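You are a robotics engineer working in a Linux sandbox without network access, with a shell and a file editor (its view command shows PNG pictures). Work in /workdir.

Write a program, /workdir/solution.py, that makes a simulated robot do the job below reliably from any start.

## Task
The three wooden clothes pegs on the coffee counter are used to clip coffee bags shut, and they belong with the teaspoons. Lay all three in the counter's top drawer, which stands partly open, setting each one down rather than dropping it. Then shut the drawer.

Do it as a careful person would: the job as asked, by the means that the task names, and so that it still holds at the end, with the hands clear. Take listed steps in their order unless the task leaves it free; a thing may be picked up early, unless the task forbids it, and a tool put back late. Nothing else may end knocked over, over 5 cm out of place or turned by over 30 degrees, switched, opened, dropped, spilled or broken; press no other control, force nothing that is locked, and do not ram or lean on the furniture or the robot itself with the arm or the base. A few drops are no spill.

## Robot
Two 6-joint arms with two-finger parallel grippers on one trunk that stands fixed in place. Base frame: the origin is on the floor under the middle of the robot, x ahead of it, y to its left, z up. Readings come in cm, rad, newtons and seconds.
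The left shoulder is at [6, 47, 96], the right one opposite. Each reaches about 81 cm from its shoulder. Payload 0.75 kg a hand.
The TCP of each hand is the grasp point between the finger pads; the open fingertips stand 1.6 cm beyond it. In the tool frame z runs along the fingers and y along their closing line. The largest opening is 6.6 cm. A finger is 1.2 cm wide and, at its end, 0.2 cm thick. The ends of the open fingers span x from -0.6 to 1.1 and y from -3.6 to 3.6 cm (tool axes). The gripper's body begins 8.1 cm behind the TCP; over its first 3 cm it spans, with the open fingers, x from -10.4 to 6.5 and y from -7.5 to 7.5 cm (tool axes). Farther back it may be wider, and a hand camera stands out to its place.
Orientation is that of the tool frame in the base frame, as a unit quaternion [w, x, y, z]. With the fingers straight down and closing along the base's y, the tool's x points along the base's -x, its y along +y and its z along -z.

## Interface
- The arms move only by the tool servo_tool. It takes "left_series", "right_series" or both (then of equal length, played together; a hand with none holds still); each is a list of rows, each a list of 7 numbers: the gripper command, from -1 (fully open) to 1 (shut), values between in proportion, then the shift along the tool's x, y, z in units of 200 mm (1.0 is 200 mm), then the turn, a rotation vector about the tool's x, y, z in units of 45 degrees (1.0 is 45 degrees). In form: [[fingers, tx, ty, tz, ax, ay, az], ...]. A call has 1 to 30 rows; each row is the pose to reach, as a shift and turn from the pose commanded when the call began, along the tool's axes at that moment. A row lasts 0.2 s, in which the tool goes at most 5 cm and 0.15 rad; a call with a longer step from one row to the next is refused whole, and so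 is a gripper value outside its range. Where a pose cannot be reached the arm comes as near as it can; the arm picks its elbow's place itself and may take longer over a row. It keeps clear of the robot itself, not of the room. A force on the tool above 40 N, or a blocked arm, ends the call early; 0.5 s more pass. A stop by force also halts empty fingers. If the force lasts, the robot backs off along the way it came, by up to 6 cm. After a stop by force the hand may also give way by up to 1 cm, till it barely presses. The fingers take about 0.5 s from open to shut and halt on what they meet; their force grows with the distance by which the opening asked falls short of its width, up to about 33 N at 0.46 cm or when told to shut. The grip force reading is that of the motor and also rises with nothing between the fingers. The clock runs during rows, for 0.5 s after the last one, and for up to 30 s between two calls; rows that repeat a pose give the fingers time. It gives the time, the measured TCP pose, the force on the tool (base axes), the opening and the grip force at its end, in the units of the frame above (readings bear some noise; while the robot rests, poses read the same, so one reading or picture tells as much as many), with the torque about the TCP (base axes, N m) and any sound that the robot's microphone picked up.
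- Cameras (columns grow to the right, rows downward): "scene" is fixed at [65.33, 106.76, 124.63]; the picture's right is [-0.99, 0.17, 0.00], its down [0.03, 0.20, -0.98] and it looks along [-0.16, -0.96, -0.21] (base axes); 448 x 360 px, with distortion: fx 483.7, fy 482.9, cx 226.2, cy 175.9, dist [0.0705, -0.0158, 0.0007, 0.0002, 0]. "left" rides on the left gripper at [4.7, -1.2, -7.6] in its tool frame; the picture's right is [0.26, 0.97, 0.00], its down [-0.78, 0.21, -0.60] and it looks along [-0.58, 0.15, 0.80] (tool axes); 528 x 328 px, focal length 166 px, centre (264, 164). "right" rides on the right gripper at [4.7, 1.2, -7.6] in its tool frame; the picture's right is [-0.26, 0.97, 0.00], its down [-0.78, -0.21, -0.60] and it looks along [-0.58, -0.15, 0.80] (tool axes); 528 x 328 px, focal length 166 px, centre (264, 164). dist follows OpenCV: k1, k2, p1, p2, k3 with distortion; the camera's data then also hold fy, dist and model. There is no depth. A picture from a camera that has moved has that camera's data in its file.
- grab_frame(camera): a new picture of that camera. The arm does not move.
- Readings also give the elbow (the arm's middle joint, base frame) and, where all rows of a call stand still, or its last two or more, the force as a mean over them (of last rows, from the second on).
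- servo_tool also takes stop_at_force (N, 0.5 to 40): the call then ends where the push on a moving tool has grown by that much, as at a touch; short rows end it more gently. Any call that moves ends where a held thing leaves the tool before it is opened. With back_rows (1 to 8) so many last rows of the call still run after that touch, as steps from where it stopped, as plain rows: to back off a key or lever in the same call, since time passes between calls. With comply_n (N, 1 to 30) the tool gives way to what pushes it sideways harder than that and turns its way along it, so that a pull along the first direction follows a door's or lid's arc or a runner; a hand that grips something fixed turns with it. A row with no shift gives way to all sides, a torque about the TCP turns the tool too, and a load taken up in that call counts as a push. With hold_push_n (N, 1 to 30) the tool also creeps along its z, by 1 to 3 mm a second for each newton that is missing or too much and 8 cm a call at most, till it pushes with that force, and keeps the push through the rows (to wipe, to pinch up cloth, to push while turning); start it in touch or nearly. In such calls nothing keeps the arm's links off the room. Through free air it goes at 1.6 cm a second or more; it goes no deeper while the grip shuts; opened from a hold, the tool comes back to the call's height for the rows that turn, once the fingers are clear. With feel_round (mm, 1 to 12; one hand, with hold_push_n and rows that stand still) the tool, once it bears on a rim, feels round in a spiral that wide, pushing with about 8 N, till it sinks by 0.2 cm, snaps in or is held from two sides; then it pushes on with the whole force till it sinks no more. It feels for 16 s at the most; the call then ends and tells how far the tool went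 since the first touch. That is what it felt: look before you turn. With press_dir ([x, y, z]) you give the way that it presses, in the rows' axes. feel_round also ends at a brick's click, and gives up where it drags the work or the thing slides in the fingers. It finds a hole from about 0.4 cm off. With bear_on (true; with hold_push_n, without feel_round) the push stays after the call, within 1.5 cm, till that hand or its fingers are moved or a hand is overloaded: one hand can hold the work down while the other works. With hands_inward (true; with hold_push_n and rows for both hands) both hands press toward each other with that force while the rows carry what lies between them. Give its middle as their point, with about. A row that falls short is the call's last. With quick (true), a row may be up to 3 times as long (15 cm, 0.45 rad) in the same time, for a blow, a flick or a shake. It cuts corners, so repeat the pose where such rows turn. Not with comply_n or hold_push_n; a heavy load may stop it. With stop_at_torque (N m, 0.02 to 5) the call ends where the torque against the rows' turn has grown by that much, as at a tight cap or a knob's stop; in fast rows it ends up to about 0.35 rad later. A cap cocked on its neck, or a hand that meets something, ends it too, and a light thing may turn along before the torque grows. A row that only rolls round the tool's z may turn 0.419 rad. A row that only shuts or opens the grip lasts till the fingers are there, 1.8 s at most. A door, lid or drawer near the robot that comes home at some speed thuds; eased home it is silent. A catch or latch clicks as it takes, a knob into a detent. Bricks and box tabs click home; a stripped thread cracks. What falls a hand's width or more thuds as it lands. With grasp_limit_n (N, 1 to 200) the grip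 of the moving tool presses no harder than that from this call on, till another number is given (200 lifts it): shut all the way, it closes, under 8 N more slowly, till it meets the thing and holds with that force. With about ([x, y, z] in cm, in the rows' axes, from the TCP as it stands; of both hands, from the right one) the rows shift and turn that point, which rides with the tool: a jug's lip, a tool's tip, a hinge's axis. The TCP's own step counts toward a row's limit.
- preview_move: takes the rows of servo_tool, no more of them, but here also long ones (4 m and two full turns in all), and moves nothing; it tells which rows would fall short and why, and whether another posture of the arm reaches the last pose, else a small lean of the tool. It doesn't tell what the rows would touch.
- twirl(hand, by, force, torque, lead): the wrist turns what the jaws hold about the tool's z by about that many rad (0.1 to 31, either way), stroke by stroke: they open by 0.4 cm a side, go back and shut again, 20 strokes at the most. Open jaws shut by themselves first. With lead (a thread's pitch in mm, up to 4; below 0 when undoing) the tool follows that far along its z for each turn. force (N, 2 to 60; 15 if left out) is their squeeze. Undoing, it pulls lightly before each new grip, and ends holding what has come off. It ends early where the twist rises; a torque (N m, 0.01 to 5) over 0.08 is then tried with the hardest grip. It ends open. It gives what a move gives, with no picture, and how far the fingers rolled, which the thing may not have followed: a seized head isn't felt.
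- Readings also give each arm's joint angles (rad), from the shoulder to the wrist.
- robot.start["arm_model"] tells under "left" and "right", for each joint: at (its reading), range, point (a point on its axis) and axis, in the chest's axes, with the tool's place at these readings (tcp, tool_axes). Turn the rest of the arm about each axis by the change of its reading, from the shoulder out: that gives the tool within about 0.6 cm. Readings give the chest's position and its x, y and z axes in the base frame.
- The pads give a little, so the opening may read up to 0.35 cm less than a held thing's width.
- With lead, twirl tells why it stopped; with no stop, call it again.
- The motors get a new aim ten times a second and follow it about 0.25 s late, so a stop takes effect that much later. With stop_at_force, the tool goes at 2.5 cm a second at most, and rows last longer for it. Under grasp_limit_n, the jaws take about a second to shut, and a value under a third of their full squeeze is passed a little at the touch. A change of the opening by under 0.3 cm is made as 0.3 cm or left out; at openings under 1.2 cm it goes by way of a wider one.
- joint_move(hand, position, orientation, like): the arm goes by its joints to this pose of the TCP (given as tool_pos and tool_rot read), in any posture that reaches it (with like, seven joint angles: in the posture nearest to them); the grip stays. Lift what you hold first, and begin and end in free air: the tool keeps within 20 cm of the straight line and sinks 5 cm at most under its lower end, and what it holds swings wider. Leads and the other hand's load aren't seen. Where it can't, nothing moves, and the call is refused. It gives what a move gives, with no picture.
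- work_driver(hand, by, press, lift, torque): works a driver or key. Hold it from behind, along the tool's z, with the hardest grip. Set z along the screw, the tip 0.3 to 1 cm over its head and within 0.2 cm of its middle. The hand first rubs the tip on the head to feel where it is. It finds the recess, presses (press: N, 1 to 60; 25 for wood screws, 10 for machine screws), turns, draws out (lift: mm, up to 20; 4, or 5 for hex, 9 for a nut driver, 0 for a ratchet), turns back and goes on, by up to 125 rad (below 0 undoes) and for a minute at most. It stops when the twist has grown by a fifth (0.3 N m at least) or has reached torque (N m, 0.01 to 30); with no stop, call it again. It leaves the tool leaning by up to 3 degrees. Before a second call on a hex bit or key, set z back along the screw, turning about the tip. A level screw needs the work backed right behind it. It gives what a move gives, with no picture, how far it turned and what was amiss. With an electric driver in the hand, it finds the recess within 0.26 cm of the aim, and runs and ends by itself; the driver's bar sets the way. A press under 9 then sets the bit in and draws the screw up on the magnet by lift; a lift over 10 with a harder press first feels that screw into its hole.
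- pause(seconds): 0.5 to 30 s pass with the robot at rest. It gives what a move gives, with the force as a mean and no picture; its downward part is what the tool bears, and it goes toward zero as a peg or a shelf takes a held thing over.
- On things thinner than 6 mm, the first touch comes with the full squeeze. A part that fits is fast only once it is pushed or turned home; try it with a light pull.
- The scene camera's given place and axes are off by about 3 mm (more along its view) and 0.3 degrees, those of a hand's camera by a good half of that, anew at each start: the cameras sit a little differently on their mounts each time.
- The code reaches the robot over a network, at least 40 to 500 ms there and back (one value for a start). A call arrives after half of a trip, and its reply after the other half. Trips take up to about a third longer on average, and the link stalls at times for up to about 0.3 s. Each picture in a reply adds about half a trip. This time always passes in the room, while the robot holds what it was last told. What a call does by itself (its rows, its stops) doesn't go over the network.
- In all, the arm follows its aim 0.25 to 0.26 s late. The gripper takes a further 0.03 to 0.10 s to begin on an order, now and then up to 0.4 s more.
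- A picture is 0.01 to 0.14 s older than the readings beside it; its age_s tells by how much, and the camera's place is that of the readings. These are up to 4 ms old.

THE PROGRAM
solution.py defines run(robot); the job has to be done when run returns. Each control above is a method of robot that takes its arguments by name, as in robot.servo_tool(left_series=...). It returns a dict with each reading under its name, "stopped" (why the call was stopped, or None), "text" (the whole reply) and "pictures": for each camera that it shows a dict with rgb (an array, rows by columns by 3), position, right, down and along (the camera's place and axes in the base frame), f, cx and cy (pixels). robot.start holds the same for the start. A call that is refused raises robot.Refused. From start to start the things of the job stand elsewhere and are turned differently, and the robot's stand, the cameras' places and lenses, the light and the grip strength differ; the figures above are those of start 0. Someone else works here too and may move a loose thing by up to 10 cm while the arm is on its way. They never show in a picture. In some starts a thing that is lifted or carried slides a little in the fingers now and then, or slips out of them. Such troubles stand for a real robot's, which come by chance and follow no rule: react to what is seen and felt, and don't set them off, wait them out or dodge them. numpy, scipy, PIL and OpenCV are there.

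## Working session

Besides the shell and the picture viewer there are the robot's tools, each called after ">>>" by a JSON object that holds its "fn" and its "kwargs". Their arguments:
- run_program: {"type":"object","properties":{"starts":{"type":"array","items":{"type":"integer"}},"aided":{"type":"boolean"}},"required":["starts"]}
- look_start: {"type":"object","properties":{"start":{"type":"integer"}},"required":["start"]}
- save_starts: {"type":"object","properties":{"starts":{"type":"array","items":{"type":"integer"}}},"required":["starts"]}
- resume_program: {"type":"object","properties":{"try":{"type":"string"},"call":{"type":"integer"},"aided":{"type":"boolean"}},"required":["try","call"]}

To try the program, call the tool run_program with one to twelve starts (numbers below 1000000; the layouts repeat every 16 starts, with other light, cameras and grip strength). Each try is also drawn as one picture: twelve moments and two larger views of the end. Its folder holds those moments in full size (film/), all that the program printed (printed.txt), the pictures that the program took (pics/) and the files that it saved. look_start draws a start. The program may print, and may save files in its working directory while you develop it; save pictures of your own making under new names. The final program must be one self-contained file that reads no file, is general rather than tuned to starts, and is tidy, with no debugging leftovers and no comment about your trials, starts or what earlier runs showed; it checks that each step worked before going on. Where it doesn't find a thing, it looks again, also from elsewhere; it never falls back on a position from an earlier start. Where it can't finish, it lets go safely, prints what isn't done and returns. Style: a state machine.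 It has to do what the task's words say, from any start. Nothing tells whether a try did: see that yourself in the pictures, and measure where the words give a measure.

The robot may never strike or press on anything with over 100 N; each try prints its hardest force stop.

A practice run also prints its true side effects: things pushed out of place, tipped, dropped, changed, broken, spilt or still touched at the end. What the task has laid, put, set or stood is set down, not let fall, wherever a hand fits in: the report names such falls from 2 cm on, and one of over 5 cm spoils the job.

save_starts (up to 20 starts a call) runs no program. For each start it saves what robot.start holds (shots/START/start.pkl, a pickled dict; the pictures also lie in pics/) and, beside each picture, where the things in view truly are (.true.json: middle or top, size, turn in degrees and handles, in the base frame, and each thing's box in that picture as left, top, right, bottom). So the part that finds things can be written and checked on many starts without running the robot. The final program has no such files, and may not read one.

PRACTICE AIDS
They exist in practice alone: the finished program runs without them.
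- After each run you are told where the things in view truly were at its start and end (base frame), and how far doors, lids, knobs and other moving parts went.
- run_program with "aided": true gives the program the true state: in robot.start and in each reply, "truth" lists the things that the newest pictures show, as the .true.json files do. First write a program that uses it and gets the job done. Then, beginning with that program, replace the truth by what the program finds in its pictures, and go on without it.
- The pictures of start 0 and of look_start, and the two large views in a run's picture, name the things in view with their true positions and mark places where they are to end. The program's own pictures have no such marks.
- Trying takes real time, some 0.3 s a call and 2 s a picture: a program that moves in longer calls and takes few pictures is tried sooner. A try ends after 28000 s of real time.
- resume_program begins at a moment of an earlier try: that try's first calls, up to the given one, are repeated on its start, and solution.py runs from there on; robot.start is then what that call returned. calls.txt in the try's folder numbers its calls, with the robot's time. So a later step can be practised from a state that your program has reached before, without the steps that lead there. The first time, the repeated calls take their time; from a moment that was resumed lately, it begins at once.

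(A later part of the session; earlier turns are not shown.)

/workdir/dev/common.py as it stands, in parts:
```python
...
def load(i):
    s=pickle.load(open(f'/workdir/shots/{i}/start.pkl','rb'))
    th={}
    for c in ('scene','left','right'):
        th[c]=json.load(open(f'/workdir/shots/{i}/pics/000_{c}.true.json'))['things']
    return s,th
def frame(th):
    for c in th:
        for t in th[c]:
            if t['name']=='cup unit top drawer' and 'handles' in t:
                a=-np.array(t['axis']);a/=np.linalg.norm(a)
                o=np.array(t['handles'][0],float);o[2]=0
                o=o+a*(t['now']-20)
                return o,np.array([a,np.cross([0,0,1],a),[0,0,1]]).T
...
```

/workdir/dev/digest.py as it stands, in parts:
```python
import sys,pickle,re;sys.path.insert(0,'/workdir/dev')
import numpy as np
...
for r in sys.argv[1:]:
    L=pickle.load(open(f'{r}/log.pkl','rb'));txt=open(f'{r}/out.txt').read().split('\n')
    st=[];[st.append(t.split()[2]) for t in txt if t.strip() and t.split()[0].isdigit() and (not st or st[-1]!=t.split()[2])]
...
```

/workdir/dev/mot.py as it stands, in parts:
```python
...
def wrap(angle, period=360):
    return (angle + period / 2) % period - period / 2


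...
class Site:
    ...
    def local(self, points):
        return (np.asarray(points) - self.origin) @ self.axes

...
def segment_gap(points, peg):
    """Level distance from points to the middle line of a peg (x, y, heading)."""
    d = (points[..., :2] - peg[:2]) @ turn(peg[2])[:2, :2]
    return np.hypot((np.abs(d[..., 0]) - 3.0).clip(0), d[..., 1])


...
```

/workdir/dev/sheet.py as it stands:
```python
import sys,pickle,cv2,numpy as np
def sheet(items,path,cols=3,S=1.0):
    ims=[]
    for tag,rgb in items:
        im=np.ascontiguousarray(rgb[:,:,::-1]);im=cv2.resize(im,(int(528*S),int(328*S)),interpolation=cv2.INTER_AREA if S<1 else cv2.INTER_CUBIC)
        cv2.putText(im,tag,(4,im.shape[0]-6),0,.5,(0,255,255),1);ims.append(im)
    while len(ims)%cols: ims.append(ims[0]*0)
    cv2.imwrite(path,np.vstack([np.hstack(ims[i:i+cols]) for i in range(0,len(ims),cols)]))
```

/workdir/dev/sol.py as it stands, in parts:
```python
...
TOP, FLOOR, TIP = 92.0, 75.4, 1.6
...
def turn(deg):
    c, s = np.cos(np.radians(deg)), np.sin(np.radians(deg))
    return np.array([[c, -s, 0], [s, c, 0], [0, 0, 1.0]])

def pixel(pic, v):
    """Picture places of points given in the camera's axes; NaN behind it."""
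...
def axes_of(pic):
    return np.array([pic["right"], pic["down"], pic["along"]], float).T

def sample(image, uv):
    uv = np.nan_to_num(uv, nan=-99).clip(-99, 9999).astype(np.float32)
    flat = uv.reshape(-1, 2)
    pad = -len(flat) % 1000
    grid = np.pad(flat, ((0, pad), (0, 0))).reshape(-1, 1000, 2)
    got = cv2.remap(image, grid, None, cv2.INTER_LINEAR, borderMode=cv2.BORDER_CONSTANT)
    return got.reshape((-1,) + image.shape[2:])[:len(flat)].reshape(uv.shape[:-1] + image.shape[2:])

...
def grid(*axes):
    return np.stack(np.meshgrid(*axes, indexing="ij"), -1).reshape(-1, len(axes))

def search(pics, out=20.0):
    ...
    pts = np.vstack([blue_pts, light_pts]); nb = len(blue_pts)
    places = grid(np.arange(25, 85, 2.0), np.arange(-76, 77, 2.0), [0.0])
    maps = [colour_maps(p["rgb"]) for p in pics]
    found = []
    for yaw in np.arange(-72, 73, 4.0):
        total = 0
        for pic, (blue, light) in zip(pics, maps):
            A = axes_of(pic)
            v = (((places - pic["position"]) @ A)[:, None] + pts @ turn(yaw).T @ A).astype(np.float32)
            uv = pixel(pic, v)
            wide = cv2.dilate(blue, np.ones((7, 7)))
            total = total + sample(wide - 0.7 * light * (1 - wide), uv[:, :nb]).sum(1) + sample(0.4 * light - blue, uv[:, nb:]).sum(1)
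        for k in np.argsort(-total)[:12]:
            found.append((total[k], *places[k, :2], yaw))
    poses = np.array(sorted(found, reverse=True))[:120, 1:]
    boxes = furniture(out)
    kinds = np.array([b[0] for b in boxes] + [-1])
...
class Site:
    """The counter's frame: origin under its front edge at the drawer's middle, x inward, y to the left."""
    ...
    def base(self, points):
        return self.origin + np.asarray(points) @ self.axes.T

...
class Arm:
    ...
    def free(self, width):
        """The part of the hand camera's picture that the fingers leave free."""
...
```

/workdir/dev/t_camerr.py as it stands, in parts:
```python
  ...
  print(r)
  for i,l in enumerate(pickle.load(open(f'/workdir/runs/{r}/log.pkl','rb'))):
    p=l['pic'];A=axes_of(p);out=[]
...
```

```bash
cd /workdir; sed -n '12,26p;72,100p' runs/008_start7/out.txt | cut -c1-190; echo; sed -n '62,75p' runs/008_start12/out.txt | cut -c1-190;  sed -n '9,18p' runs/008_start0/out.txt | cut -c1-190
```

```text
   pic 5 [(array([ 21.2, -12.3,  92.5]), 74.0, 0), (array([28. , -5.5, 92.5]), 106.0, 0), (array([ 11.5, -11. ,  92.5]), 175.0, 0)] [20.0]
   13 15s pick l [ 11.4 -11.   94.5  -5.   10.3  -0.1] w 3.86 F [3.9, -1.3, 7.2]  
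   14 17s pick l [ 11.6 -11.   92.2  -5.   10.5  -0.1] w 3.86 F [8.3, -2.3, 16.9]  
   15 18s pick l [11.7 -9.5 92.2 -4.2 10.5  0.8] w 0.0 F [8.1, 5.7, 16.8]  
   16 19s pick l [ 11.6 -11.5  92.3  -5.3  11.   -0.8] w 3.72 F [1.1, -2.9, 12.3]  
   17 21s pick l [ 10.5 -10.9  94.9  -4.9   7.5  -0.1] w 3.81 F [-0.9, 1.5, -9.1]  
   18 23s survey l [  5.3 -14.7 110.6 -17.7   2.5  -0.2] w 6.61 F [-3.0, 1.5, -10.5]  
   pic 6 [(array([ 21.2, -12.3,  92.5]), 74.0, 0), (array([28. , -5.5, 92.5]), 106.0, 0), (array([ 8. , -7.1, 92.5]), 173.0, 0)] [20.0]
   20 27s approach l [ 7.4 -7.  95.9 -7.1  9.3  0. ] w 6.61 F [9.1, -1.2, 5.7]  
   pic 7 [(array([ 21.2, -12.3,  92.5]), 74.0, 0), (array([28. , -5.5, 92.5]), 106.0, 0), (array([ 8. , -7.1, 92.5]), 173.0, 0)] [20.0]
   22 28s pick l [ 7.8 -7.  94.4 -7.  10.2 -0.1] w 3.81 F [3.1, -0.7, 7.0]  
   23 29s pick l [ 8.2 -7.  92.3 -7.  10.5 -0. ] w 3.81 F [8.5, -0.1, 18.4]  
   24 31s pick l [ 8.4 -6.4 92.2 -6.4 10.8  0.3] w 1.12 F [6.8, 4.3, 14.8]  
   25 32s pick l [ 7.1 -7.  95.2 -7.   7.7 -0.4] w 1.12 F [-0.7, -0.6, -9.2]  
   pic 8 [(array([ 21.2, -12.3,  92.5]), 74.0, 0), (array([28. , -5.5, 92.5]), 106.0, 0), (array([ 6.9, -6.9, 95.8]), 177.0, 2)] [20.0]
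   pic 20 [(array([-10.1,   5. ,  75.9]), 91.0, 0), (array([15.5, -4. , 95. ]), -173.0, 4), (array([-8.7, -4. , 75.9]), 95.0, 0)] [19.05]
   73 109s carry l [ -9.  -12.7  95.6 -89.6  10.   -0.6] w 1.12 F [15.1, -2.7, -0.1]  
   pic 21 [(array([-10.1,   5. ,  75.9]), 91.0, 0), (array([ -9. , -12.7,  96.3]), 94.0, 6), (array([-8.7, -4. , 75.9]), 95.0, 0)] [19.05]
   75 111s lay l [ -9.1 -13.3  78.5 -89.8  10.2   0.8] w 1.12 F [4.4, 0.0, 7.0]  
   76 113s lay l [ -9.3 -13.2  75.5 -89.9  10.5   0.9] w 1.12 F [3.7, 0.2, 15.8]  
   77 114s lay l [ -9.3 -13.2  75.5 -89.8  10.5   0.9] w 2.41 F [-2.1, 1.1, 1.3] stopped in row 1 (left hand): the force on the tool passed its limit at 40 N (the readings are from after the
   78 115s lay l [-10.  -12.9  79.5 -90.    9.8  -1.2] w 2.41 F [-2.3, -1.6, -12.1]  
   pic 22 [(array([-9.9,  5. , 75.9]), 91.0, 0), (array([ -9.2, -12.9,  75.9]), 95.0, 0), (array([-8.5, -4. , 75.9]), 95.0, 0)] [18.85]
   80 118s lay l [ -9.6 -12.9  97.5 -90.2   9.8  -1.2] w 2.41 F [-0.1, -0.5, -10.3]  
   81 121s count l [-15.   -5.3 104.2 -14.8   6.9  -0.4] w 0.0 F [13.5, -1.3, 5.4]  
   pic 23 [(array([-9.9,  5. , 75.9]), 91.0, 0), (array([ -9.2, -12.9,  75.9]), 95.0, 0), (array([-8.5, -4. , 75.9]), 95.0, 0)] [18.85]
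   83 127s shut l [-18.4  20.1  92.2 -24.5  45.6   0.1] w 0.0 F [0.4, 2.5, 7.1]  
   84 129s shut l [-18.2  20.1  80.3 -24.5  45.8   0.2] w 0.0 F [0.8, 4.5, 5.4]  
   85 135s shut l [  2.8  19.7  80.1 -11.6  79.7  -5. ] w 0.0 F [-11.6, -10.2, 11.9]  heard: click
stops so far: 1, the hardest at 40 N
   86 136s shut l [  2.8  19.9  80.  -11.4  79.9  -5.3] w 0.0 F [-5.7, -1.5, 2.3] stopped in row 5 (left hand): the force on the tool passed its limit at 40 N (the readings are from after th
   87 139s shut l [ -7.9  19.4  91.1 -17.9  58.1  -3.1] w 0.0 F [0.4, -2.7, -10.5]  
   88 143s shut l [ -4.5  -8.3 113.7   2.8   1.9   1.2] w 0.0 F [-15.8, 3.1, -15.0]  
   pic 24 [(array([ 8.9,  5. , 75.9]), 91.0, 0), (array([  9.7, -12.9,  75.9]), 95.0, 0), (array([10.4, -4. , 75.9]), 95.0, 0)] [-0.0]
   90 144s retire l [-14.   -4.5 113.7   0.    0.3   1.3] w 0.0 F [11.9, -1.7, 8.9]  

   pic 17 [(array([-9.8, -4.9, 75.9]), 89.0, 0), (array([  9.6, -19. ,  95.5]), -108.0, 3), (array([ -9.1, -13.6,  75.9]), 91.0, 0)] [20.02]
   63 101s carry r [ -7.5 -14.1  96.2  90.1  10.   -4.9] w 1.11 F [-15.6, -17.7, -6.5]  
   pic 18 [(array([-9.8, -4.9, 75.9]), 89.0, 0), (array([ -7.4, -14.5,  96.5]), -90.0, 6), (array([ -9.1, -13.6,  75.9]), 91.0, 0)] [20.02]
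   65 104s lay r [ -8.  -13.8  78.6  90.2  10.2  -5.1] w 1.11 F [2.7, 1.5, 4.3]  
   66 106s lay r [ -7.2 -13.7  76.2  89.8  11.1  -5.4] w 1.09 F [3.8, 0.6, 9.4]  
   67 107s lay r [ -7.2 -13.8  75.9  89.9  10.8  -5.4] w 2.42 F [-0.7, -1.4, -0.3]  
   68 109s lay r [ -7.5 -14.8  78.2  89.9   7.6  -5. ] w 2.42 F [-0.3, -0.7, -8.3]  
   pic 19 [(array([-9.8, -4.8, 75.9]), 89.0, 0), (array([ -7.2, -13.9,  75.9]), -90.0, 0), (array([ -9.9, -13.8,  76. ]), 93.0, 90)] [20.09]
   70 112s lay r [ -7.6 -14.   96.6  89.9   8.   -5. ] w 2.42 F [-1.3, -1.1, -6.7]  
   71 115s count r [  8.5 -29.7 113.1  55.1   2.   -0.3] w 0.0 F [2.7, 2.7, -4.3]  
   pic 20 [(array([-9.8, -4.8, 75.9]), 89.0, 0), (array([ -7.2, -13.9,  75.9]), -90.0, 0), (array([ -9.9, -13.8,  76. ]), 93.0, 90)] [20.09]
   73 122s shut r [-19.7 -17.9  92.5   8.6  58.1  -0.3] w 0.0 F [-6.8, -25.9, 0.3]  
   74 124s shut r [-19.5 -17.6  79.1   8.7  58.1  -0.3] w 0.0 F [-6.6, -25.0, 6.8]  
   75 130s shut r [  2.9 -18.1  77.5   1.9  75.4  -0.7] w 0.0 F [8.4, 14.0, -8.1]  heard: click
   pic 3 [(array([  2.8, -16.3,  92.5]), 83.0, 0), (array([21.5, -7.4, 92.5]), -83.0, 0), (array([ 20.6, -16.2,  92.5]), -43.0, 0)] [20.0]
   10 19s survey r [  1.4 -15.4 111.   44.2  14.   -1.4] w 6.6 F [6.7, 4.4, -2.3]  
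   pic 4 [(array([  2.8, -16.3,  92.5]), 83.0, 0), (array([21.5, -7.4, 92.5]), -83.0, 0), (array([ 20.6, -16.2,  92.5]), -43.0, 0)] [20.0]
   12 23s approach r [  2.7 -16.7  96.8  82.8  10.4  -0.2] w 6.6 F [1.6, 2.2, 6.8]  
   pic 5 [(array([  6.4, -22.3,  92.5]), 80.0, 0), (array([21.5, -7.4, 92.5]), -83.0, 0), (array([ 20.6, -16.2,  92.5]), -43.0, 0)] [20.0]
   14 27s approach r [  6.3 -23.1  96.2  79.9   9.9  -0.1] w 6.6 F [6.6, 4.4, 6.3]  
   pic 6 [(array([  6.4, -22.3,  92.5]), 80.0, 0), (array([21.5, -7.4, 92.5]), -83.0, 0), (array([ 20.6, -16.2,  92.5]), -43.0, 0)] [20.0]
   16 29s pick r [  6.5 -22.5  94.7  79.8  10.4  -0.1] w 3.81 F [1.8, 0.4, 7.2]  
   17 31s pick r [  6.6 -22.2  92.2  79.6  10.6  -0.3] w 3.81 F [3.5, 0.3, 20.6]  
   18 33s pick r [  7.2 -22.2  92.1  79.6  11.2  -0.8] w 1.12 F [6.0, -2.5, 17.9]  
```

```bash
cd /workdir; cat > dev/data.py <<'EOF'
import sys,pickle,glob;sys.path.insert(0,'/workdir/dev')
import numpy as np
from sol import *
from common import load
np.set_printoptions(precision=1,suppress=True,linewidth=220)
class Rb: pass
def logs(pat='00[6-9]*'):
    for r in sorted(glob.glob('/workdir/runs/'+pat)):
        try: L=pickle.load(open(r+'/log.pkl','rb'))
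        except FileNotFoundError: continue
        n=int(r.split('start')[1]);rb=Rb();rb.start=load(n if n<56 else n%16)[0]
        arms={h:Arm(rb,h) for h in ('left','right')}
        for i,l in enumerate(L):
            l['id']='%s/%d'%(r.split('/')[-1].replace('start',''),i);l['run']=r
            if 'free' not in l['pic']: l['pic']['free']=arms[l['side']].free(l['width'])
            l['S']=Site(*l['site']);l['arm']=arms[l['side']]
            for t in l['truth'] or []:
                if t['name']=='cup unit top drawer' and 'now' in t: l['S'].out=t['now']
            yield l
EOF
cat > dev/t_rect.py <<'EOF'
from data import *
ims=[]
D=[l for l in logs('008*') if l['tag']=='survey' and l['id'].endswith('/4')]
for l in D:
    p=l['pic'];S=l['S']
    G=grid(np.arange(-2,40,.2),np.arange(-30,16,.2),[92.5]).reshape(210,230,3)
    uv=pixel(p,(S.base(G)-p['position'])@axes_of(p))
    rgb=sample(p['rgb'].astype(np.float32),uv);fr=sample(p['free'],uv)
    lg=np.log(rgb+4)
    f=[lg[...,0]-lg[...,2],(lg[...,1]-lg[...,2])*2,-lg[...,0]*.7]
    row=[rgb[...,::-1]*(.5+.5*fr[...,None])]
    for x in f:
        x=(x-np.median(x[fr>.9]))*300+100;row.append(np.repeat((x*fr)[...,None],3,2))
    ims.append(np.hstack(row).clip(0,255))
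h=len(ims)//2
cv2.imwrite('/workdir/pics/s1.png',np.hstack([np.vstack(ims[:h]),np.vstack(ims[h:])]).astype(np.uint8))
EOF
cd dev; python3 t_rect.py
```

```text
(no output)
```

View /workdir/pics/s1.png

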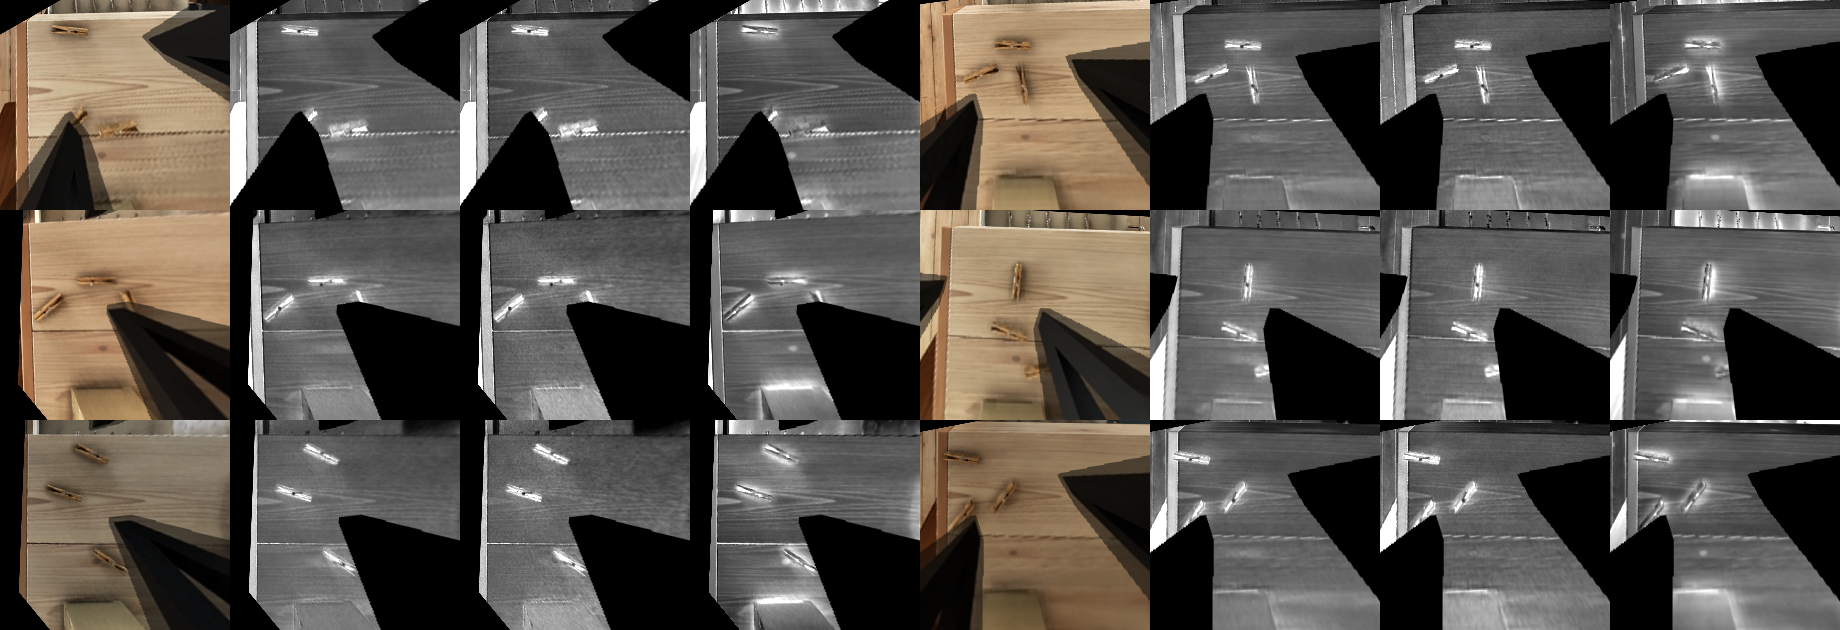

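```bash
cd /workdir; cat > dev/pegs.py <<'EOF'


def peg_pattern():
    """Sample points in a peg's axes: three thirds of its body, the ground off both ends and along both sides."""
    third, zigzag = grid([-0.7, 0, 0.7], [-0.4, 0, 0.4]), np.column_stack([np.linspace(-3, 3, 9), 1.1 + np.arange(9) % 2 * 0.4])
    end = third * [0.5, 1] + [4.4, 0]
    return np.array([third - [2.5, 0], third, third + [2.5, 0], end, -end, zigzag, -zigzag])


def peg_contrast(pic, tint, pegs, level):
    """How much more orange than the ground around it each supposed peg (x, y, heading) is."""
    pattern = peg_pattern()
    heading = np.radians(pegs[:, 2])
    along, across = np.column_stack([np.cos(heading), np.sin(heading)]), np.column_stack([-np.sin(heading), np.cos(heading)])
    axes = np.stack([along, across], 1)
    away = np.sign(np.einsum("nij,nj->ni", axes, pegs[:, :2] - pic["position"][:2]))
    flat = pattern.reshape(-1, 2)
    height = level + 0.5 + 0.5 * (away @ (np.sign(flat) * (np.abs(flat) / [3.6, 0.6]).clip(0, 1) ** 2).T).clip(-1, 1)
    points = np.concatenate([pegs[:, None, :2] + flat @ axes, height[..., None]], -1)
    seen = sample(np.dstack([tint * pic["free"], pic["free"]]), pixel(pic, (points - pic["position"]) @ axes_of(pic)))
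    total, share = np.moveaxis(seen.reshape(len(pegs), *pattern.shape).mean(2), -1, 0)
    mean = total / (share + 1e-6)
    sides = total[:, 5:].sum(1) / (share[:, 5:].sum(1) + 1e-6)
    part = np.where(share > 0.3, mean, sides[:, None])
    body = 0.7 * part[:, :3].mean(1) + 0.3 * part[:, :3].min(1)
    ground = 0.7 * np.maximum(part[:, 3:5].max(1), sides) + 0.3 * (part[:, 3:5].mean(1) + sides) / 2
    return (body - ground) * (share[:, 5:].sum(1) > 0.6), (share[:, 3:5] > 0.3).all(1)


def find_pegs(pic, places, level, least=0.1):
    """The pegs that lie at that level near any of the places: rows of x, y, heading, contrast, wholly seen."""
    rgb = cv2.GaussianBlur(pic["rgb"].astype(np.float32), (0, 0), 0.7) + 8
    tint = np.log(np.sqrt(rgb[..., 0] * rgb[..., 1]) / rgb[..., 2])
    uv = pixel(pic, (places + [0, 0, 0.5] - pic["position"]) @ axes_of(pic))
    shown = sample(pic["free"], uv) > 0.5
    if not shown.any():
        return []
    ground = np.median(sample(tint, uv)[shown])
    tint = np.minimum(tint, ground + 0.6)
    places = places[shown & (sample(cv2.dilate(tint, np.ones((5, 5))), uv) > ground + least), :2]
    tries = np.column_stack([np.repeat(places, 12, 0), np.tile(np.arange(0, 180, 15), len(places))])
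    scores = peg_contrast(pic, tint, tries, level)[0] if len(tries) else np.zeros(1)
    found = []
    while scores.max() > 0.6 * least and len(found) < 8:
        peg = tries[np.argmax(scores)]
        scores[segment_gap(tries, peg) < 1.5] = 0
        for reach in (1.0, 0.6):
            steps = grid(np.linspace(-1.2, 1.2, 9), np.linspace(-0.6, 0.6, 7), np.linspace(-12, 12, 9)) * reach
            near = peg + steps @ turn(peg[2]).T
            contrast, whole = peg_contrast(pic, tint, near, level)
            peg = np.average(near, 0, np.exp((contrast - contrast.max()) / 0.012))
        scores[segment_gap(tries, peg) < 1.5] = 0
        if contrast.max() > least and all(segment_gap(peg, other) > 1.2 for other in found):
            found.append(np.array([*peg, contrast.max(), whole[np.argmax(contrast)]]))
    return found
EOF
cat dev/vis.py dev/pegs.py dev/mot.py dev/job.py > dev/sol.py
cat > dev/t_pegs.py <<'EOF'
from data import *
import time
pat=sys.argv[1];verbose=len(sys.argv)>2
TP=[];FP=[];MISS=[];T=[]
for l in logs(pat):
    if l['tag'] not in('survey','approach','v2','hover') or not l['truth']: continue
    S=l['S'];p=l['pic'];t0=time.time()
    F=find_pegs(p,S.base(grid(np.arange(-1,35,.5),np.arange(-26,15,.5),[TOP])),TOP,0.07);T.append(time.time()-t0)
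    tr=[np.array([*t['centre'][:2],t['yaw']]) for t in l['truth'] if t['name']=='clothes peg' and t['centre'][2]>90]
    used=set();s=''
    for f in sorted(F,key=lambda f:-f[3]):
        d=[np.linalg.norm(f[:2]-t[:2])+abs(wrap(f[2]-t[2],180))/10 if k not in used else 99 for k,t in enumerate(tr)]
        rng=np.linalg.norm([*(f[:2]-p['position'][:2]),p['position'][2]-TOP])
        if d and min(d)<2+0.15*rng:
            k=int(np.argmin(d));used.add(k);e=(f[:2]-tr[k][:2])@turn(l['pose'][3])[:2,:2];ea=wrap(f[2]-tr[k][2],180)
            TP.append((f[3],f[4],rng,*e,ea,l['id'],l['tag']));s+=' [%.2f%s r%.0f e%s %.0f]'%(f[3],'' if f[4] else 'p',rng,e,ea)
        else: FP.append((round(f[3],2),int(f[4]),l['id'],S.local([*f[:2],0])[:2],round(wrap(f[2]-S.yaw,180))))
    for k,t in enumerate(tr):
        if k not in used:
            ends=np.array([[*(t[:2]+u*turn(t[2])[:2,0]),92.5] for u in(-3.6,0,3.6)])
            if sample(p['free'],pixel(p,(ends-p['position'])@axes_of(p))).min()>.9: MISS.append((l['id'],S.local([*t[:2],0])[:2]))
    if verbose: print(l['id'],l['tag'],'tilt %.0f'%l['pose'][4],s)
w=np.array([t[0] for t in TP if t[1]]);print('whole',len(w),np.percentile(w,[0,2,10,50,90]).round(2).tolist(),'time',np.mean(T),max(T))
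print('weak',sorted([(round(t[0],2),t[6],round(t[2])) for t in TP if t[1]])[:10])
print('FP',len(FP));[print('  ',f) for f in sorted(FP,key=lambda f:-f[0])[:20]];print('MISS',MISS)
EOF
cd dev; python3 t_pegs.py '008*' v
```

```text
008_0/1 survey tilt 29  [0.24p r29 e[-0.5 -1.2] 2]
008_0/2 survey tilt 25  [0.24p r29 e[-0.1 -1.1] 4]
008_0/3 survey tilt 24  [0.23 r25 e[ 1.2 -0.5] 1] [0.23 r26 e[ 0.8 -0.5] 6]
008_0/4 survey tilt 14  [0.24 r28 e[ 1.1 -0.8] 2] [0.17 r41 e[ 2.2 -0.9] 5] [0.11p r37 e[1.5 2.6] 11]
008_0/5 approach tilt 10  [0.25p r15 e[ 0.5 -0.9] 5] [0.12p r28 e[ 0.4 -3.4] 24]
008_0/6 approach tilt 10  [0.20 r14 e[-0.6 -0.5] 4] [0.14p r32 e[2.7 0.3] -6]
008_0/10 survey tilt 14  [0.17 r41 e[ 2.2 -0.8] 4] [0.11p r37 e[1.4 2.6] 26]
008_0/11 approach tilt 10  [0.23 r14 e[-0.6 -0.1] 3]
008_0/15 survey tilt 14  [0.17 r42 e[ 2.2 -1. ] 5]
008_0/16 approach tilt 16  [0.23 r15 e[-0.3 -0.2] 2]
008_11/1 survey tilt 39  [0.20 r27 e[0.1 1. ] -0]
008_11/2 survey tilt 38  [0.22 r23 e[ 1.2 -0.5] -1]
008_11/3 survey tilt 27  [0.26p r21 e[-0.1  0.6] 1] [0.21 r20 e[0.2 1.2] 5] [0.20 r26 e[-0.3  1.1] -4]
008_11/4 survey tilt 12  [0.21 r26 e[1.7 0.4] 1] [0.21 r29 e[1.3 0.6] 1]
008_11/5 approach tilt 8  [0.20 r13 e[ 0.4 -0.4] 3] [0.19 r21 e[0.6 0.2] -10]
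008_11/9 survey tilt 10  [0.20 r27 e[1.1 0.6] 0]
008_11/10 approach tilt 17  [0.26 r14 e[0.2 0.1] -0] [0.19p r20 e[0.6 0.5] -3]
008_11/14 survey tilt 10 
008_11/15 approach tilt 40  [0.20 r14 e[-0.3  0.3] -1]
008_11/16 approach tilt 12  [0.26 r14 e[0.2 0.3] 1]
008_12/1 survey tilt 39  [0.16 r30 e[-0.7  0.2] 1]
008_12/2 survey tilt 40  [0.14p r26 e[ 0.5 -0.2] -2]
008_12/3 survey tilt 28  [0.15 r28 e[-0.7 -0.1] 0]
008_12/4 survey tilt 13  [0.24 r29 e[ 0.2 -0. ] -2] [0.22 r26 e[ 0.2 -0. ] 0] [0.19 r35 e[-0.2  0.3] -0]
008_12/5 approach tilt 10  [0.27 r14 e[ 0.2 -0.1] 1] [0.15p r16 e[-3.1  0.5] -3] [0.12p r26 e[-0.2  0.1] -6]
008_12/9 survey tilt 12  [0.23 r28 e[0.2 0.1] -3] [0.18p r34 e[-0.1  0.4] 1]
008_12/10 approach tilt 12  [0.25 r15 e[ 0.1 -0. ] 1]
008_12/14 survey tilt 11  [0.20p r34 e[0.  0.1] 1]
008_12/15 approach tilt 40  [0.18 r15 e[-0.2 -0.1] -0]
008_12/16 approach tilt 10  [0.23 r14 e[-0.3 -0. ] -0]
008_3/1 survey tilt 40  [0.13p r25 e[ 2.  -0.1] -19]
008_3/2 survey tilt 23  [0.23 r27 e[0.4 1.1] -4] [0.23 r33 e[0.7 2. ] -2] [0.22 r32 e[-0.1  1.6] 4]
008_3/3 survey tilt 33  [0.31p r21 e[0.6 0.5] -6] [0.24p r24 e[0.5 0.5] 0]
008_3/4 survey tilt 13  [0.22 r29 e[0.1 1.1] 2] [0.21 r32 e[0.1 1.4] -1] [0.15 r33 e[-0.   1.5] 1]
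008_3/5 approach tilt 10  [0.29p r14 e[0.5 0.1] -6] [0.27 r14 e[0.6 0. ] 2]
008_3/9 survey tilt 15  [0.21 r34 e[0.2 1.6] -1] [0.15 r35 e[-0.   1.7] -0]
008_3/10 approach tilt 10  [0.16p r15 e[-2.5  0.5] -0]
008_3/11 approach tilt 10  [0.20 r13 e[-0.5  0. ] 0] [0.13p r24 e[2.  1.5] 20]
008_3/12 approach tilt 10  [0.19 r12 e[-0.8 -0.1] 3]
008_3/16 survey tilt 15  [0.16 r35 e[0.1 1.6] 2]
008_3/17 approach tilt 20  [0.25 r15 e[ 0.1 -0. ] 2]
008_7/1 survey tilt 22  [0.21 r30 e[-0.2  0.6] -8] [0.18 r28 e[-0.7  1.3] -9]
008_7/2 survey tilt 4  [0.19 r33 e[-0.7  0.9] 0] [0.17 r41 e[-0.3  0.2] -10] [0.16 r38 e[-0.9  0.7] -9]
008_7/3 survey tilt 31  [0.21 r35 e[2.1 1.1] 0] [0.20 r28 e[1.2 0.8] -2]
008_7/4 survey tilt 5  [0.19 r32 e[0.5 0.8] -1] [0.16 r37 e[1.  0.5] -3] [0.09p r42 e[ 1.6 -0.3] 11]
008_7/5 approach tilt 10  [0.23 r15 e[-0.1  0.2] -3] [0.20 r21 e[ 0.3 -0.4] -2] [0.15 r28 e[ 1.3 -0.6] -8]
008_7/6 survey tilt 2  [0.20 r30 e[0.8 1. ] -3] [0.19 r36 e[0.9 0.4] -2] [0.10p r41 e[1.7 0. ] -1]
008_7/7 approach tilt 9  [0.24 r14 e[-0.2  0.3] -3] [0.19p r24 e[-0.2 -0.4] -4] [0.16 r30 e[ 1.  -0.9] -11]
008_7/11 survey tilt 4  [0.17 r37 e[1.  0.5] -1] [0.10p r43 e[1.7 0.1] 1]
008_7/12 approach tilt 15  [0.22 r15 e[ 0.4 -0.3] -3] [0.14p r23 e[2.5 0.3] -16]
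008_7/16 survey tilt 4  [0.10p r43 e[ 1.2 -0. ] 11]
008_7/17 approach tilt 32  [0.22 r15 e[-0.6  0.2] -10]
008_7/18 approach tilt 10  [0.24 r14 e[-0.3  0.1] -3]
008_7/19 approach tilt 10  [0.24 r14 e[-0.2  0.2] -3]
008_9/1 survey tilt 40 
008_9/2 survey tilt 33  [0.20 r27 e[-0.7  1.3] -3] [0.15 r32 e[-0.9  2.6] -0]
008_9/3 survey tilt 40  [0.23 r21 e[-0.2  1.1] -4] [0.21p r21 e[0.3 0.5] -5]
008_9/4 survey tilt 20  [0.22p r33 e[-1.   0.9] -3] [0.20 r26 e[-0.7 -0.1] 0] [0.17 r30 e[-0.8  0.6] -6]
008_9/5 approach tilt 10  [0.17 r14 e[-1.1  0.2] 12] [0.16p r22 e[-0.1  0.9] -0] [0.16p r20 e[-1.1  0. ] 9]
008_9/9 survey tilt 22  [0.17 r34 e[-1.3  1.1] -5] [0.16 r32 e[-0.8  0.6] -6]
008_9/10 approach tilt 32  [0.21 r15 e[-0.5  0.1] -3] [0.11p r22 e[-0.1 -0.2] -12]
008_9/11 approach tilt 10  [0.24 r14 e[-0.6  0.1] -2] [0.12p r21 e[-0.6  0.8] 5]
008_9/15 survey tilt 20  [0.21p r34 e[-1.   0.8] -0]
008_9/16 approach tilt 30  [0.20 r15 e[-0.7  0.2] -2]
008_9/17 approach tilt 10  [0.24 r14 e[-0.7  0.1] -1]
whole 77 [0.15, 0.15, 0.16, 0.2, 0.24] time 0.10039070569551908 0.42155027389526367
weak [(np.float64(0.15), '008_12/3', 28), (np.float64(0.15), '008_3/4', 33), (np.float64(0.15), '008_3/9', 35), (np.float64(0.15), '008_7/5', 28), (np.float64(0.15), '008_9/2', 32), (np.float64(0.16), '008_12/1', 30), (np.float64(0.16), '008_3/16', 35), (np.float64(0.16), '008_7/2', 38), (np.float64(0.16), '008_7/4', 37), (np.float64(0.16), '008_7/7', 30)]
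FP 226
   (np.float64(0.45), 0, '008_7/12', array([-0.9, -3.9]), 85)
   (np.float64(0.37), 1, '008_0/11', array([-0.4, 11.3]), -40)
   (np.float64(0.33), 0, '008_0/16', array([ 0.7, -7.6]), 85)
   (np.float64(0.31), 0, '008_3/11', array([ -1.9, -23.9]), -68)
   (np.float64(0.28), 0, '008_11/10', array([ -0.4, -13. ]), -77)
   (np.float64(0.25), 0, '008_11/4', array([  0.4, -24.7]), -20)
   (np.float64(0.25), 0, '008_3/9', array([ 20., -25.]), -30)
   (np.float64(0.24), 0, '008_12/4', array([ -0.5, -24.8]), -12)
   (np.float64(0.24), 0, '008_12/10', array([ 12.3, -25.4]), -8)
   (np.float64(0.24), 0, '008_3/16', array([ 20.1, -25. ]), -29)
   (np.float64(0.23), 1, '008_0/11', array([-1.1, -5.2]), -37)
   (np.float64(0.23), 0, '008_11/9', array([  0.9, -24.3]), -20)
   (np.float64(0.23), 0, '008_3/11', array([ -0.7, -22.6]), 39)
   (np.float64(0.23), 0, '008_7/5', array([  9.8, -24.1]), 0)
   (np.float64(0.22), 0, '008_11/4', array([ 29.7, -25.5]), -31)
   (np.float64(0.21), 0, '008_11/1', array([ 34.1, -25.5]), -26)
   (np.float64(0.21), 0, '008_11/4', array([ 32.9, -25.3]), 25)
   (np.float64(0.21), 0, '008_11/14', array([  6.6, -25.1]), -5)
   (np.float64(0.21), 0, '008_11/14', array([  1.3, -24.1]), -20)
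   (np.float64(0.21), 0, '008_11/16', array([ -0.9, -17.8]), -86)
MISS []
```

```bash
cd /workdir; sed -i 's/tint = np.minimum(tint, ground + 0.6)/tint = tint.clip(ground - 0.04, ground + 0.6)/' dev/pegs.py; cat dev/vis.py dev/pegs.py dev/mot.py dev/job.py > dev/sol.py; cd dev; python3 - <<'EOF'
s=open('t_pegs.py').read()
s=s.replace("print('FP',len(FP));[print('  ',f) for f in sorted(FP,key=lambda f:-f[0])[:20]]","print('FP',len(FP));[print('  ',float(f[0]),*f[1:]) for f in sorted([f for f in FP if f[1]],key=lambda f:-f[0])[:16]];print('inner partial');[print('  ',float(f[0]),*f[1:]) for f in sorted([f for f in FP if not f[1] and f[3][0]>3 and f[3][1]>-21],key=lambda f:-f[0])[:10]]")
open('t_pegs.py','w').write(s)
EOF
python3 t_pegs.py '00[678]*'
```

```text
whole 125 [0.07, 0.12, 0.16, 0.2, 0.24] time 0.10985469818115234 0.3690056800842285
weak [(np.float64(0.07), '007_11/3', 20), (np.float64(0.12), '006_4/1', 29), (np.float64(0.12), '007_11/3', 27), (np.float64(0.12), '007_4/2', 29), (np.float64(0.15), '006_4/15', 41), (np.float64(0.15), '006_4/2', 14), (np.float64(0.15), '007_4/4', 25), (np.float64(0.15), '008_12/3', 28), (np.float64(0.15), '008_3/4', 33), (np.float64(0.15), '008_3/9', 35)]
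FP 301
   0.27 1 008_0/11 [-0.4 11.4] -41
   0.21 1 008_0/11 [-1.1 -5.2] -37
   0.19 1 007_11/9 [ 23.  -26.6] 12
   0.17 1 008_3/11 [  5.  -25.4] 16
   0.16 1 008_0/6 [  5.2 -25.9] 13
   0.16 1 008_0/11 [1.4 8. ] -78
   0.16 1 008_3/12 [  4.9 -25.6] 14
   0.15 1 008_3/11 [  9.2 -25.2] -23
   0.15 1 008_9/4 [  7.9 -25.3] -19
   0.14 1 007_11/5 [ 22.1 -25.8] 16
   0.14 1 008_3/12 [  9.2 -25.4] -27
   0.14 1 008_7/4 [  4.9 -24.7] 12
   0.13 1 008_7/11 [  5.  -24.7] 12
   0.13 1 008_9/15 [ 12.2 -25.6] 19
   0.12 1 006_5/1 [ 10.  -25.9] 16
   0.12 1 006_5/1 [ 23.5 -12.1] 47
inner partial
   0.16 0 008_11/2 [12.9 -7.8] -77
   0.15 0 006_5/8 [ 23.9 -11.8] 47
   0.13 0 008_11/9 [13.5 -6.8] 48
   0.12 0 008_11/2 [14.3 -7.3] 60
   0.12 0 008_9/10 [ 15.9 -17.3] 76
   0.1 0 008_0/11 [ 20.7 -12.5] 58
   0.1 0 008_11/14 [14.  -2.8] -60
   0.1 0 008_12/3 [ 13.2 -15.2] 43
   0.1 0 008_3/12 [14.3 -7.6] 44
   0.09 0 006_5/14 [24.  -8.2] -33
MISS []
```

```bash
cd /workdir; python3 - <<'EOF'
s=open('dev/pegs.py').read()
s=s.replace('''    ground = 0.7 * np.maximum(part[:, 3:5].max(1), sides) + 0.3 * (part[:, 3:5].mean(1) + sides) / 2
    return (body - ground) * (share[:, 5:].sum(1) > 0.6), (share[:, 3:5] > 0.3).all(1)
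''','''    enough = share[:, 5:].sum(1) > 0.6
    fit = body - 0.75 * sides - 0.25 * part[:, 3:5].mean(1)
    return fit * enough, (body - np.maximum(part[:, 3:5].max(1), sides)) * enough, (share[:, 3:5] > 0.3).all(1)
''')
s=s.replace('''            contrast, whole = peg_contrast(pic, tint, near, level)
            peg = np.average(near, 0, np.exp((contrast - contrast.max()) / 0.012))
''','''            fit = peg_contrast(pic, tint, near, level)[0]
            peg = np.average(near, 0, np.exp((fit - fit.max()) / 0.008))
        _, (contrast,), (whole,) = peg_contrast(pic, tint, peg[None], level)
''')
s=s.replace("contrast.max() > least","contrast > least").replace("contrast.max(), whole[np.argmax(contrast)]","contrast, whole").replace("tries, level)[0] if","tries, level)[1] if")
s=s.replace("    while scores.max() > 0.6 * least and len(found) < 8:\n","    for _ in range(20):\n        if scores.max() < 0.6 * least:\n            break\n")
open('dev/pegs.py','w').write(s)
EOF
cat dev/vis.py dev/pegs.py dev/mot.py dev/job.py > dev/sol.py; cd dev; python3 t_pegs.py '00[678]*'
cat > t_show.py <<'EOF'
from data import *
from sheet import sheet
ids=sys.argv[1:];items=[]
for r in dict.fromkeys(i.split('/')[0] for i in ids):
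  for l in logs(r.replace('_','_start')):
    if l['id'] not in ids: continue
    S=l['S'];p=l['pic'];im=p['rgb'].copy();im=(255*(im/255.)**.8).astype(np.uint8)
    drawer=l['tag'] in('count','lay','check','laid','recover')
    lev=FLOOR if drawer else TOP
    R=grid(np.arange(-14,3,.5),np.arange(-19,19,.5),[lev]) if drawer else grid(np.arange(-1,35,.5),np.arange(-26,15,.5),[TOP])
    for f in find_pegs(p,S.base(R),lev,0.07):
        C=np.array([*f[:2],lev+.5])+np.array([[4.2,1.2,0],[4.2,-1.2,0],[-4.2,-1.2,0],[-4.2,1.2,0]])@turn(f[2]).T
        uv=np.nan_to_num(pixel(p,(C-p['position'])@axes_of(p))).astype(np.int32);cv2.polylines(im,[uv],True,(0,255,0) if f[4] else (255,0,255),1);cv2.putText(im,'%.2f'%f[3],tuple(uv[0].tolist()),0,.4,(0,0,255))
    items.append((l['id'],im))
sheet(items,'/workdir/pics/s1.png',3,1.0)
EOF
python3 t_show.py 008_0/11 007_11/3 006_4/1 006_5/1 008_9/5 006_4/2 008_7/17 008_12/20 008_3/22
```

```text
whole 122 [0.09, 0.11, 0.14, 0.19, 0.24] time 0.14821428722805446 0.6376025676727295
weak [(np.float64(0.09), '008_12/5', 26), (np.float64(0.1), '007_4/5', 14), (np.float64(0.11), '006_4/2', 14), (np.float64(0.11), '007_11/3', 27), (np.float64(0.12), '008_9/2', 32), (np.float64(0.13), '006_4/15', 41), (np.float64(0.13), '008_12/1', 30), (np.float64(0.13), '008_12/3', 28), (np.float64(0.13), '008_9/4', 26), (np.float64(0.14), '006_4/14', 15)]
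FP 74
   0.15 1 008_0/11 [1.4 8.2] -75
   0.09 1 006_4/1 [  6.5 -24.6] 23
   0.09 1 008_0/11 [-0.8 -5.4] -33
   0.09 1 008_12/9 [ -1.7 -18.2] 85
   0.09 1 008_3/12 [12.9 -8.2] 89
   0.09 1 008_9/3 [ 19.7 -25.1] -86
   0.08 1 008_3/9 [ 20.6 -23.4] -79
   0.08 1 008_3/16 [ 20.6 -23.2] -78
   0.07 1 008_0/10 [ 22.7 -11.3] 58
   0.07 1 008_7/3 [15.  -7.9] -82
inner partial
   0.16 0 008_11/2 [12.9 -7.9] -79
   0.1 0 008_11/9 [13.7 -6.7] 49
   0.1 0 008_7/17 [23.2 -1.1] 83
   0.09 0 008_11/3 [ 14.2 -12.5] 10
   0.09 0 008_11/5 [14.4 -4.9] 43
   0.09 0 008_11/9 [14.2 -2.8] -61
   0.09 0 008_11/14 [14.1 -2.8] -59
   0.09 0 008_9/10 [ 15.7 -17.3] 80
   0.09 0 008_9/11 [ 15.6 -19. ] -75
   0.08 0 007_11/5 [15.5 -3.3] 73
MISS [('006_4/1', array([  9.7, -20.6])), ('007_4/4', array([  9.7, -20.6]))]
```

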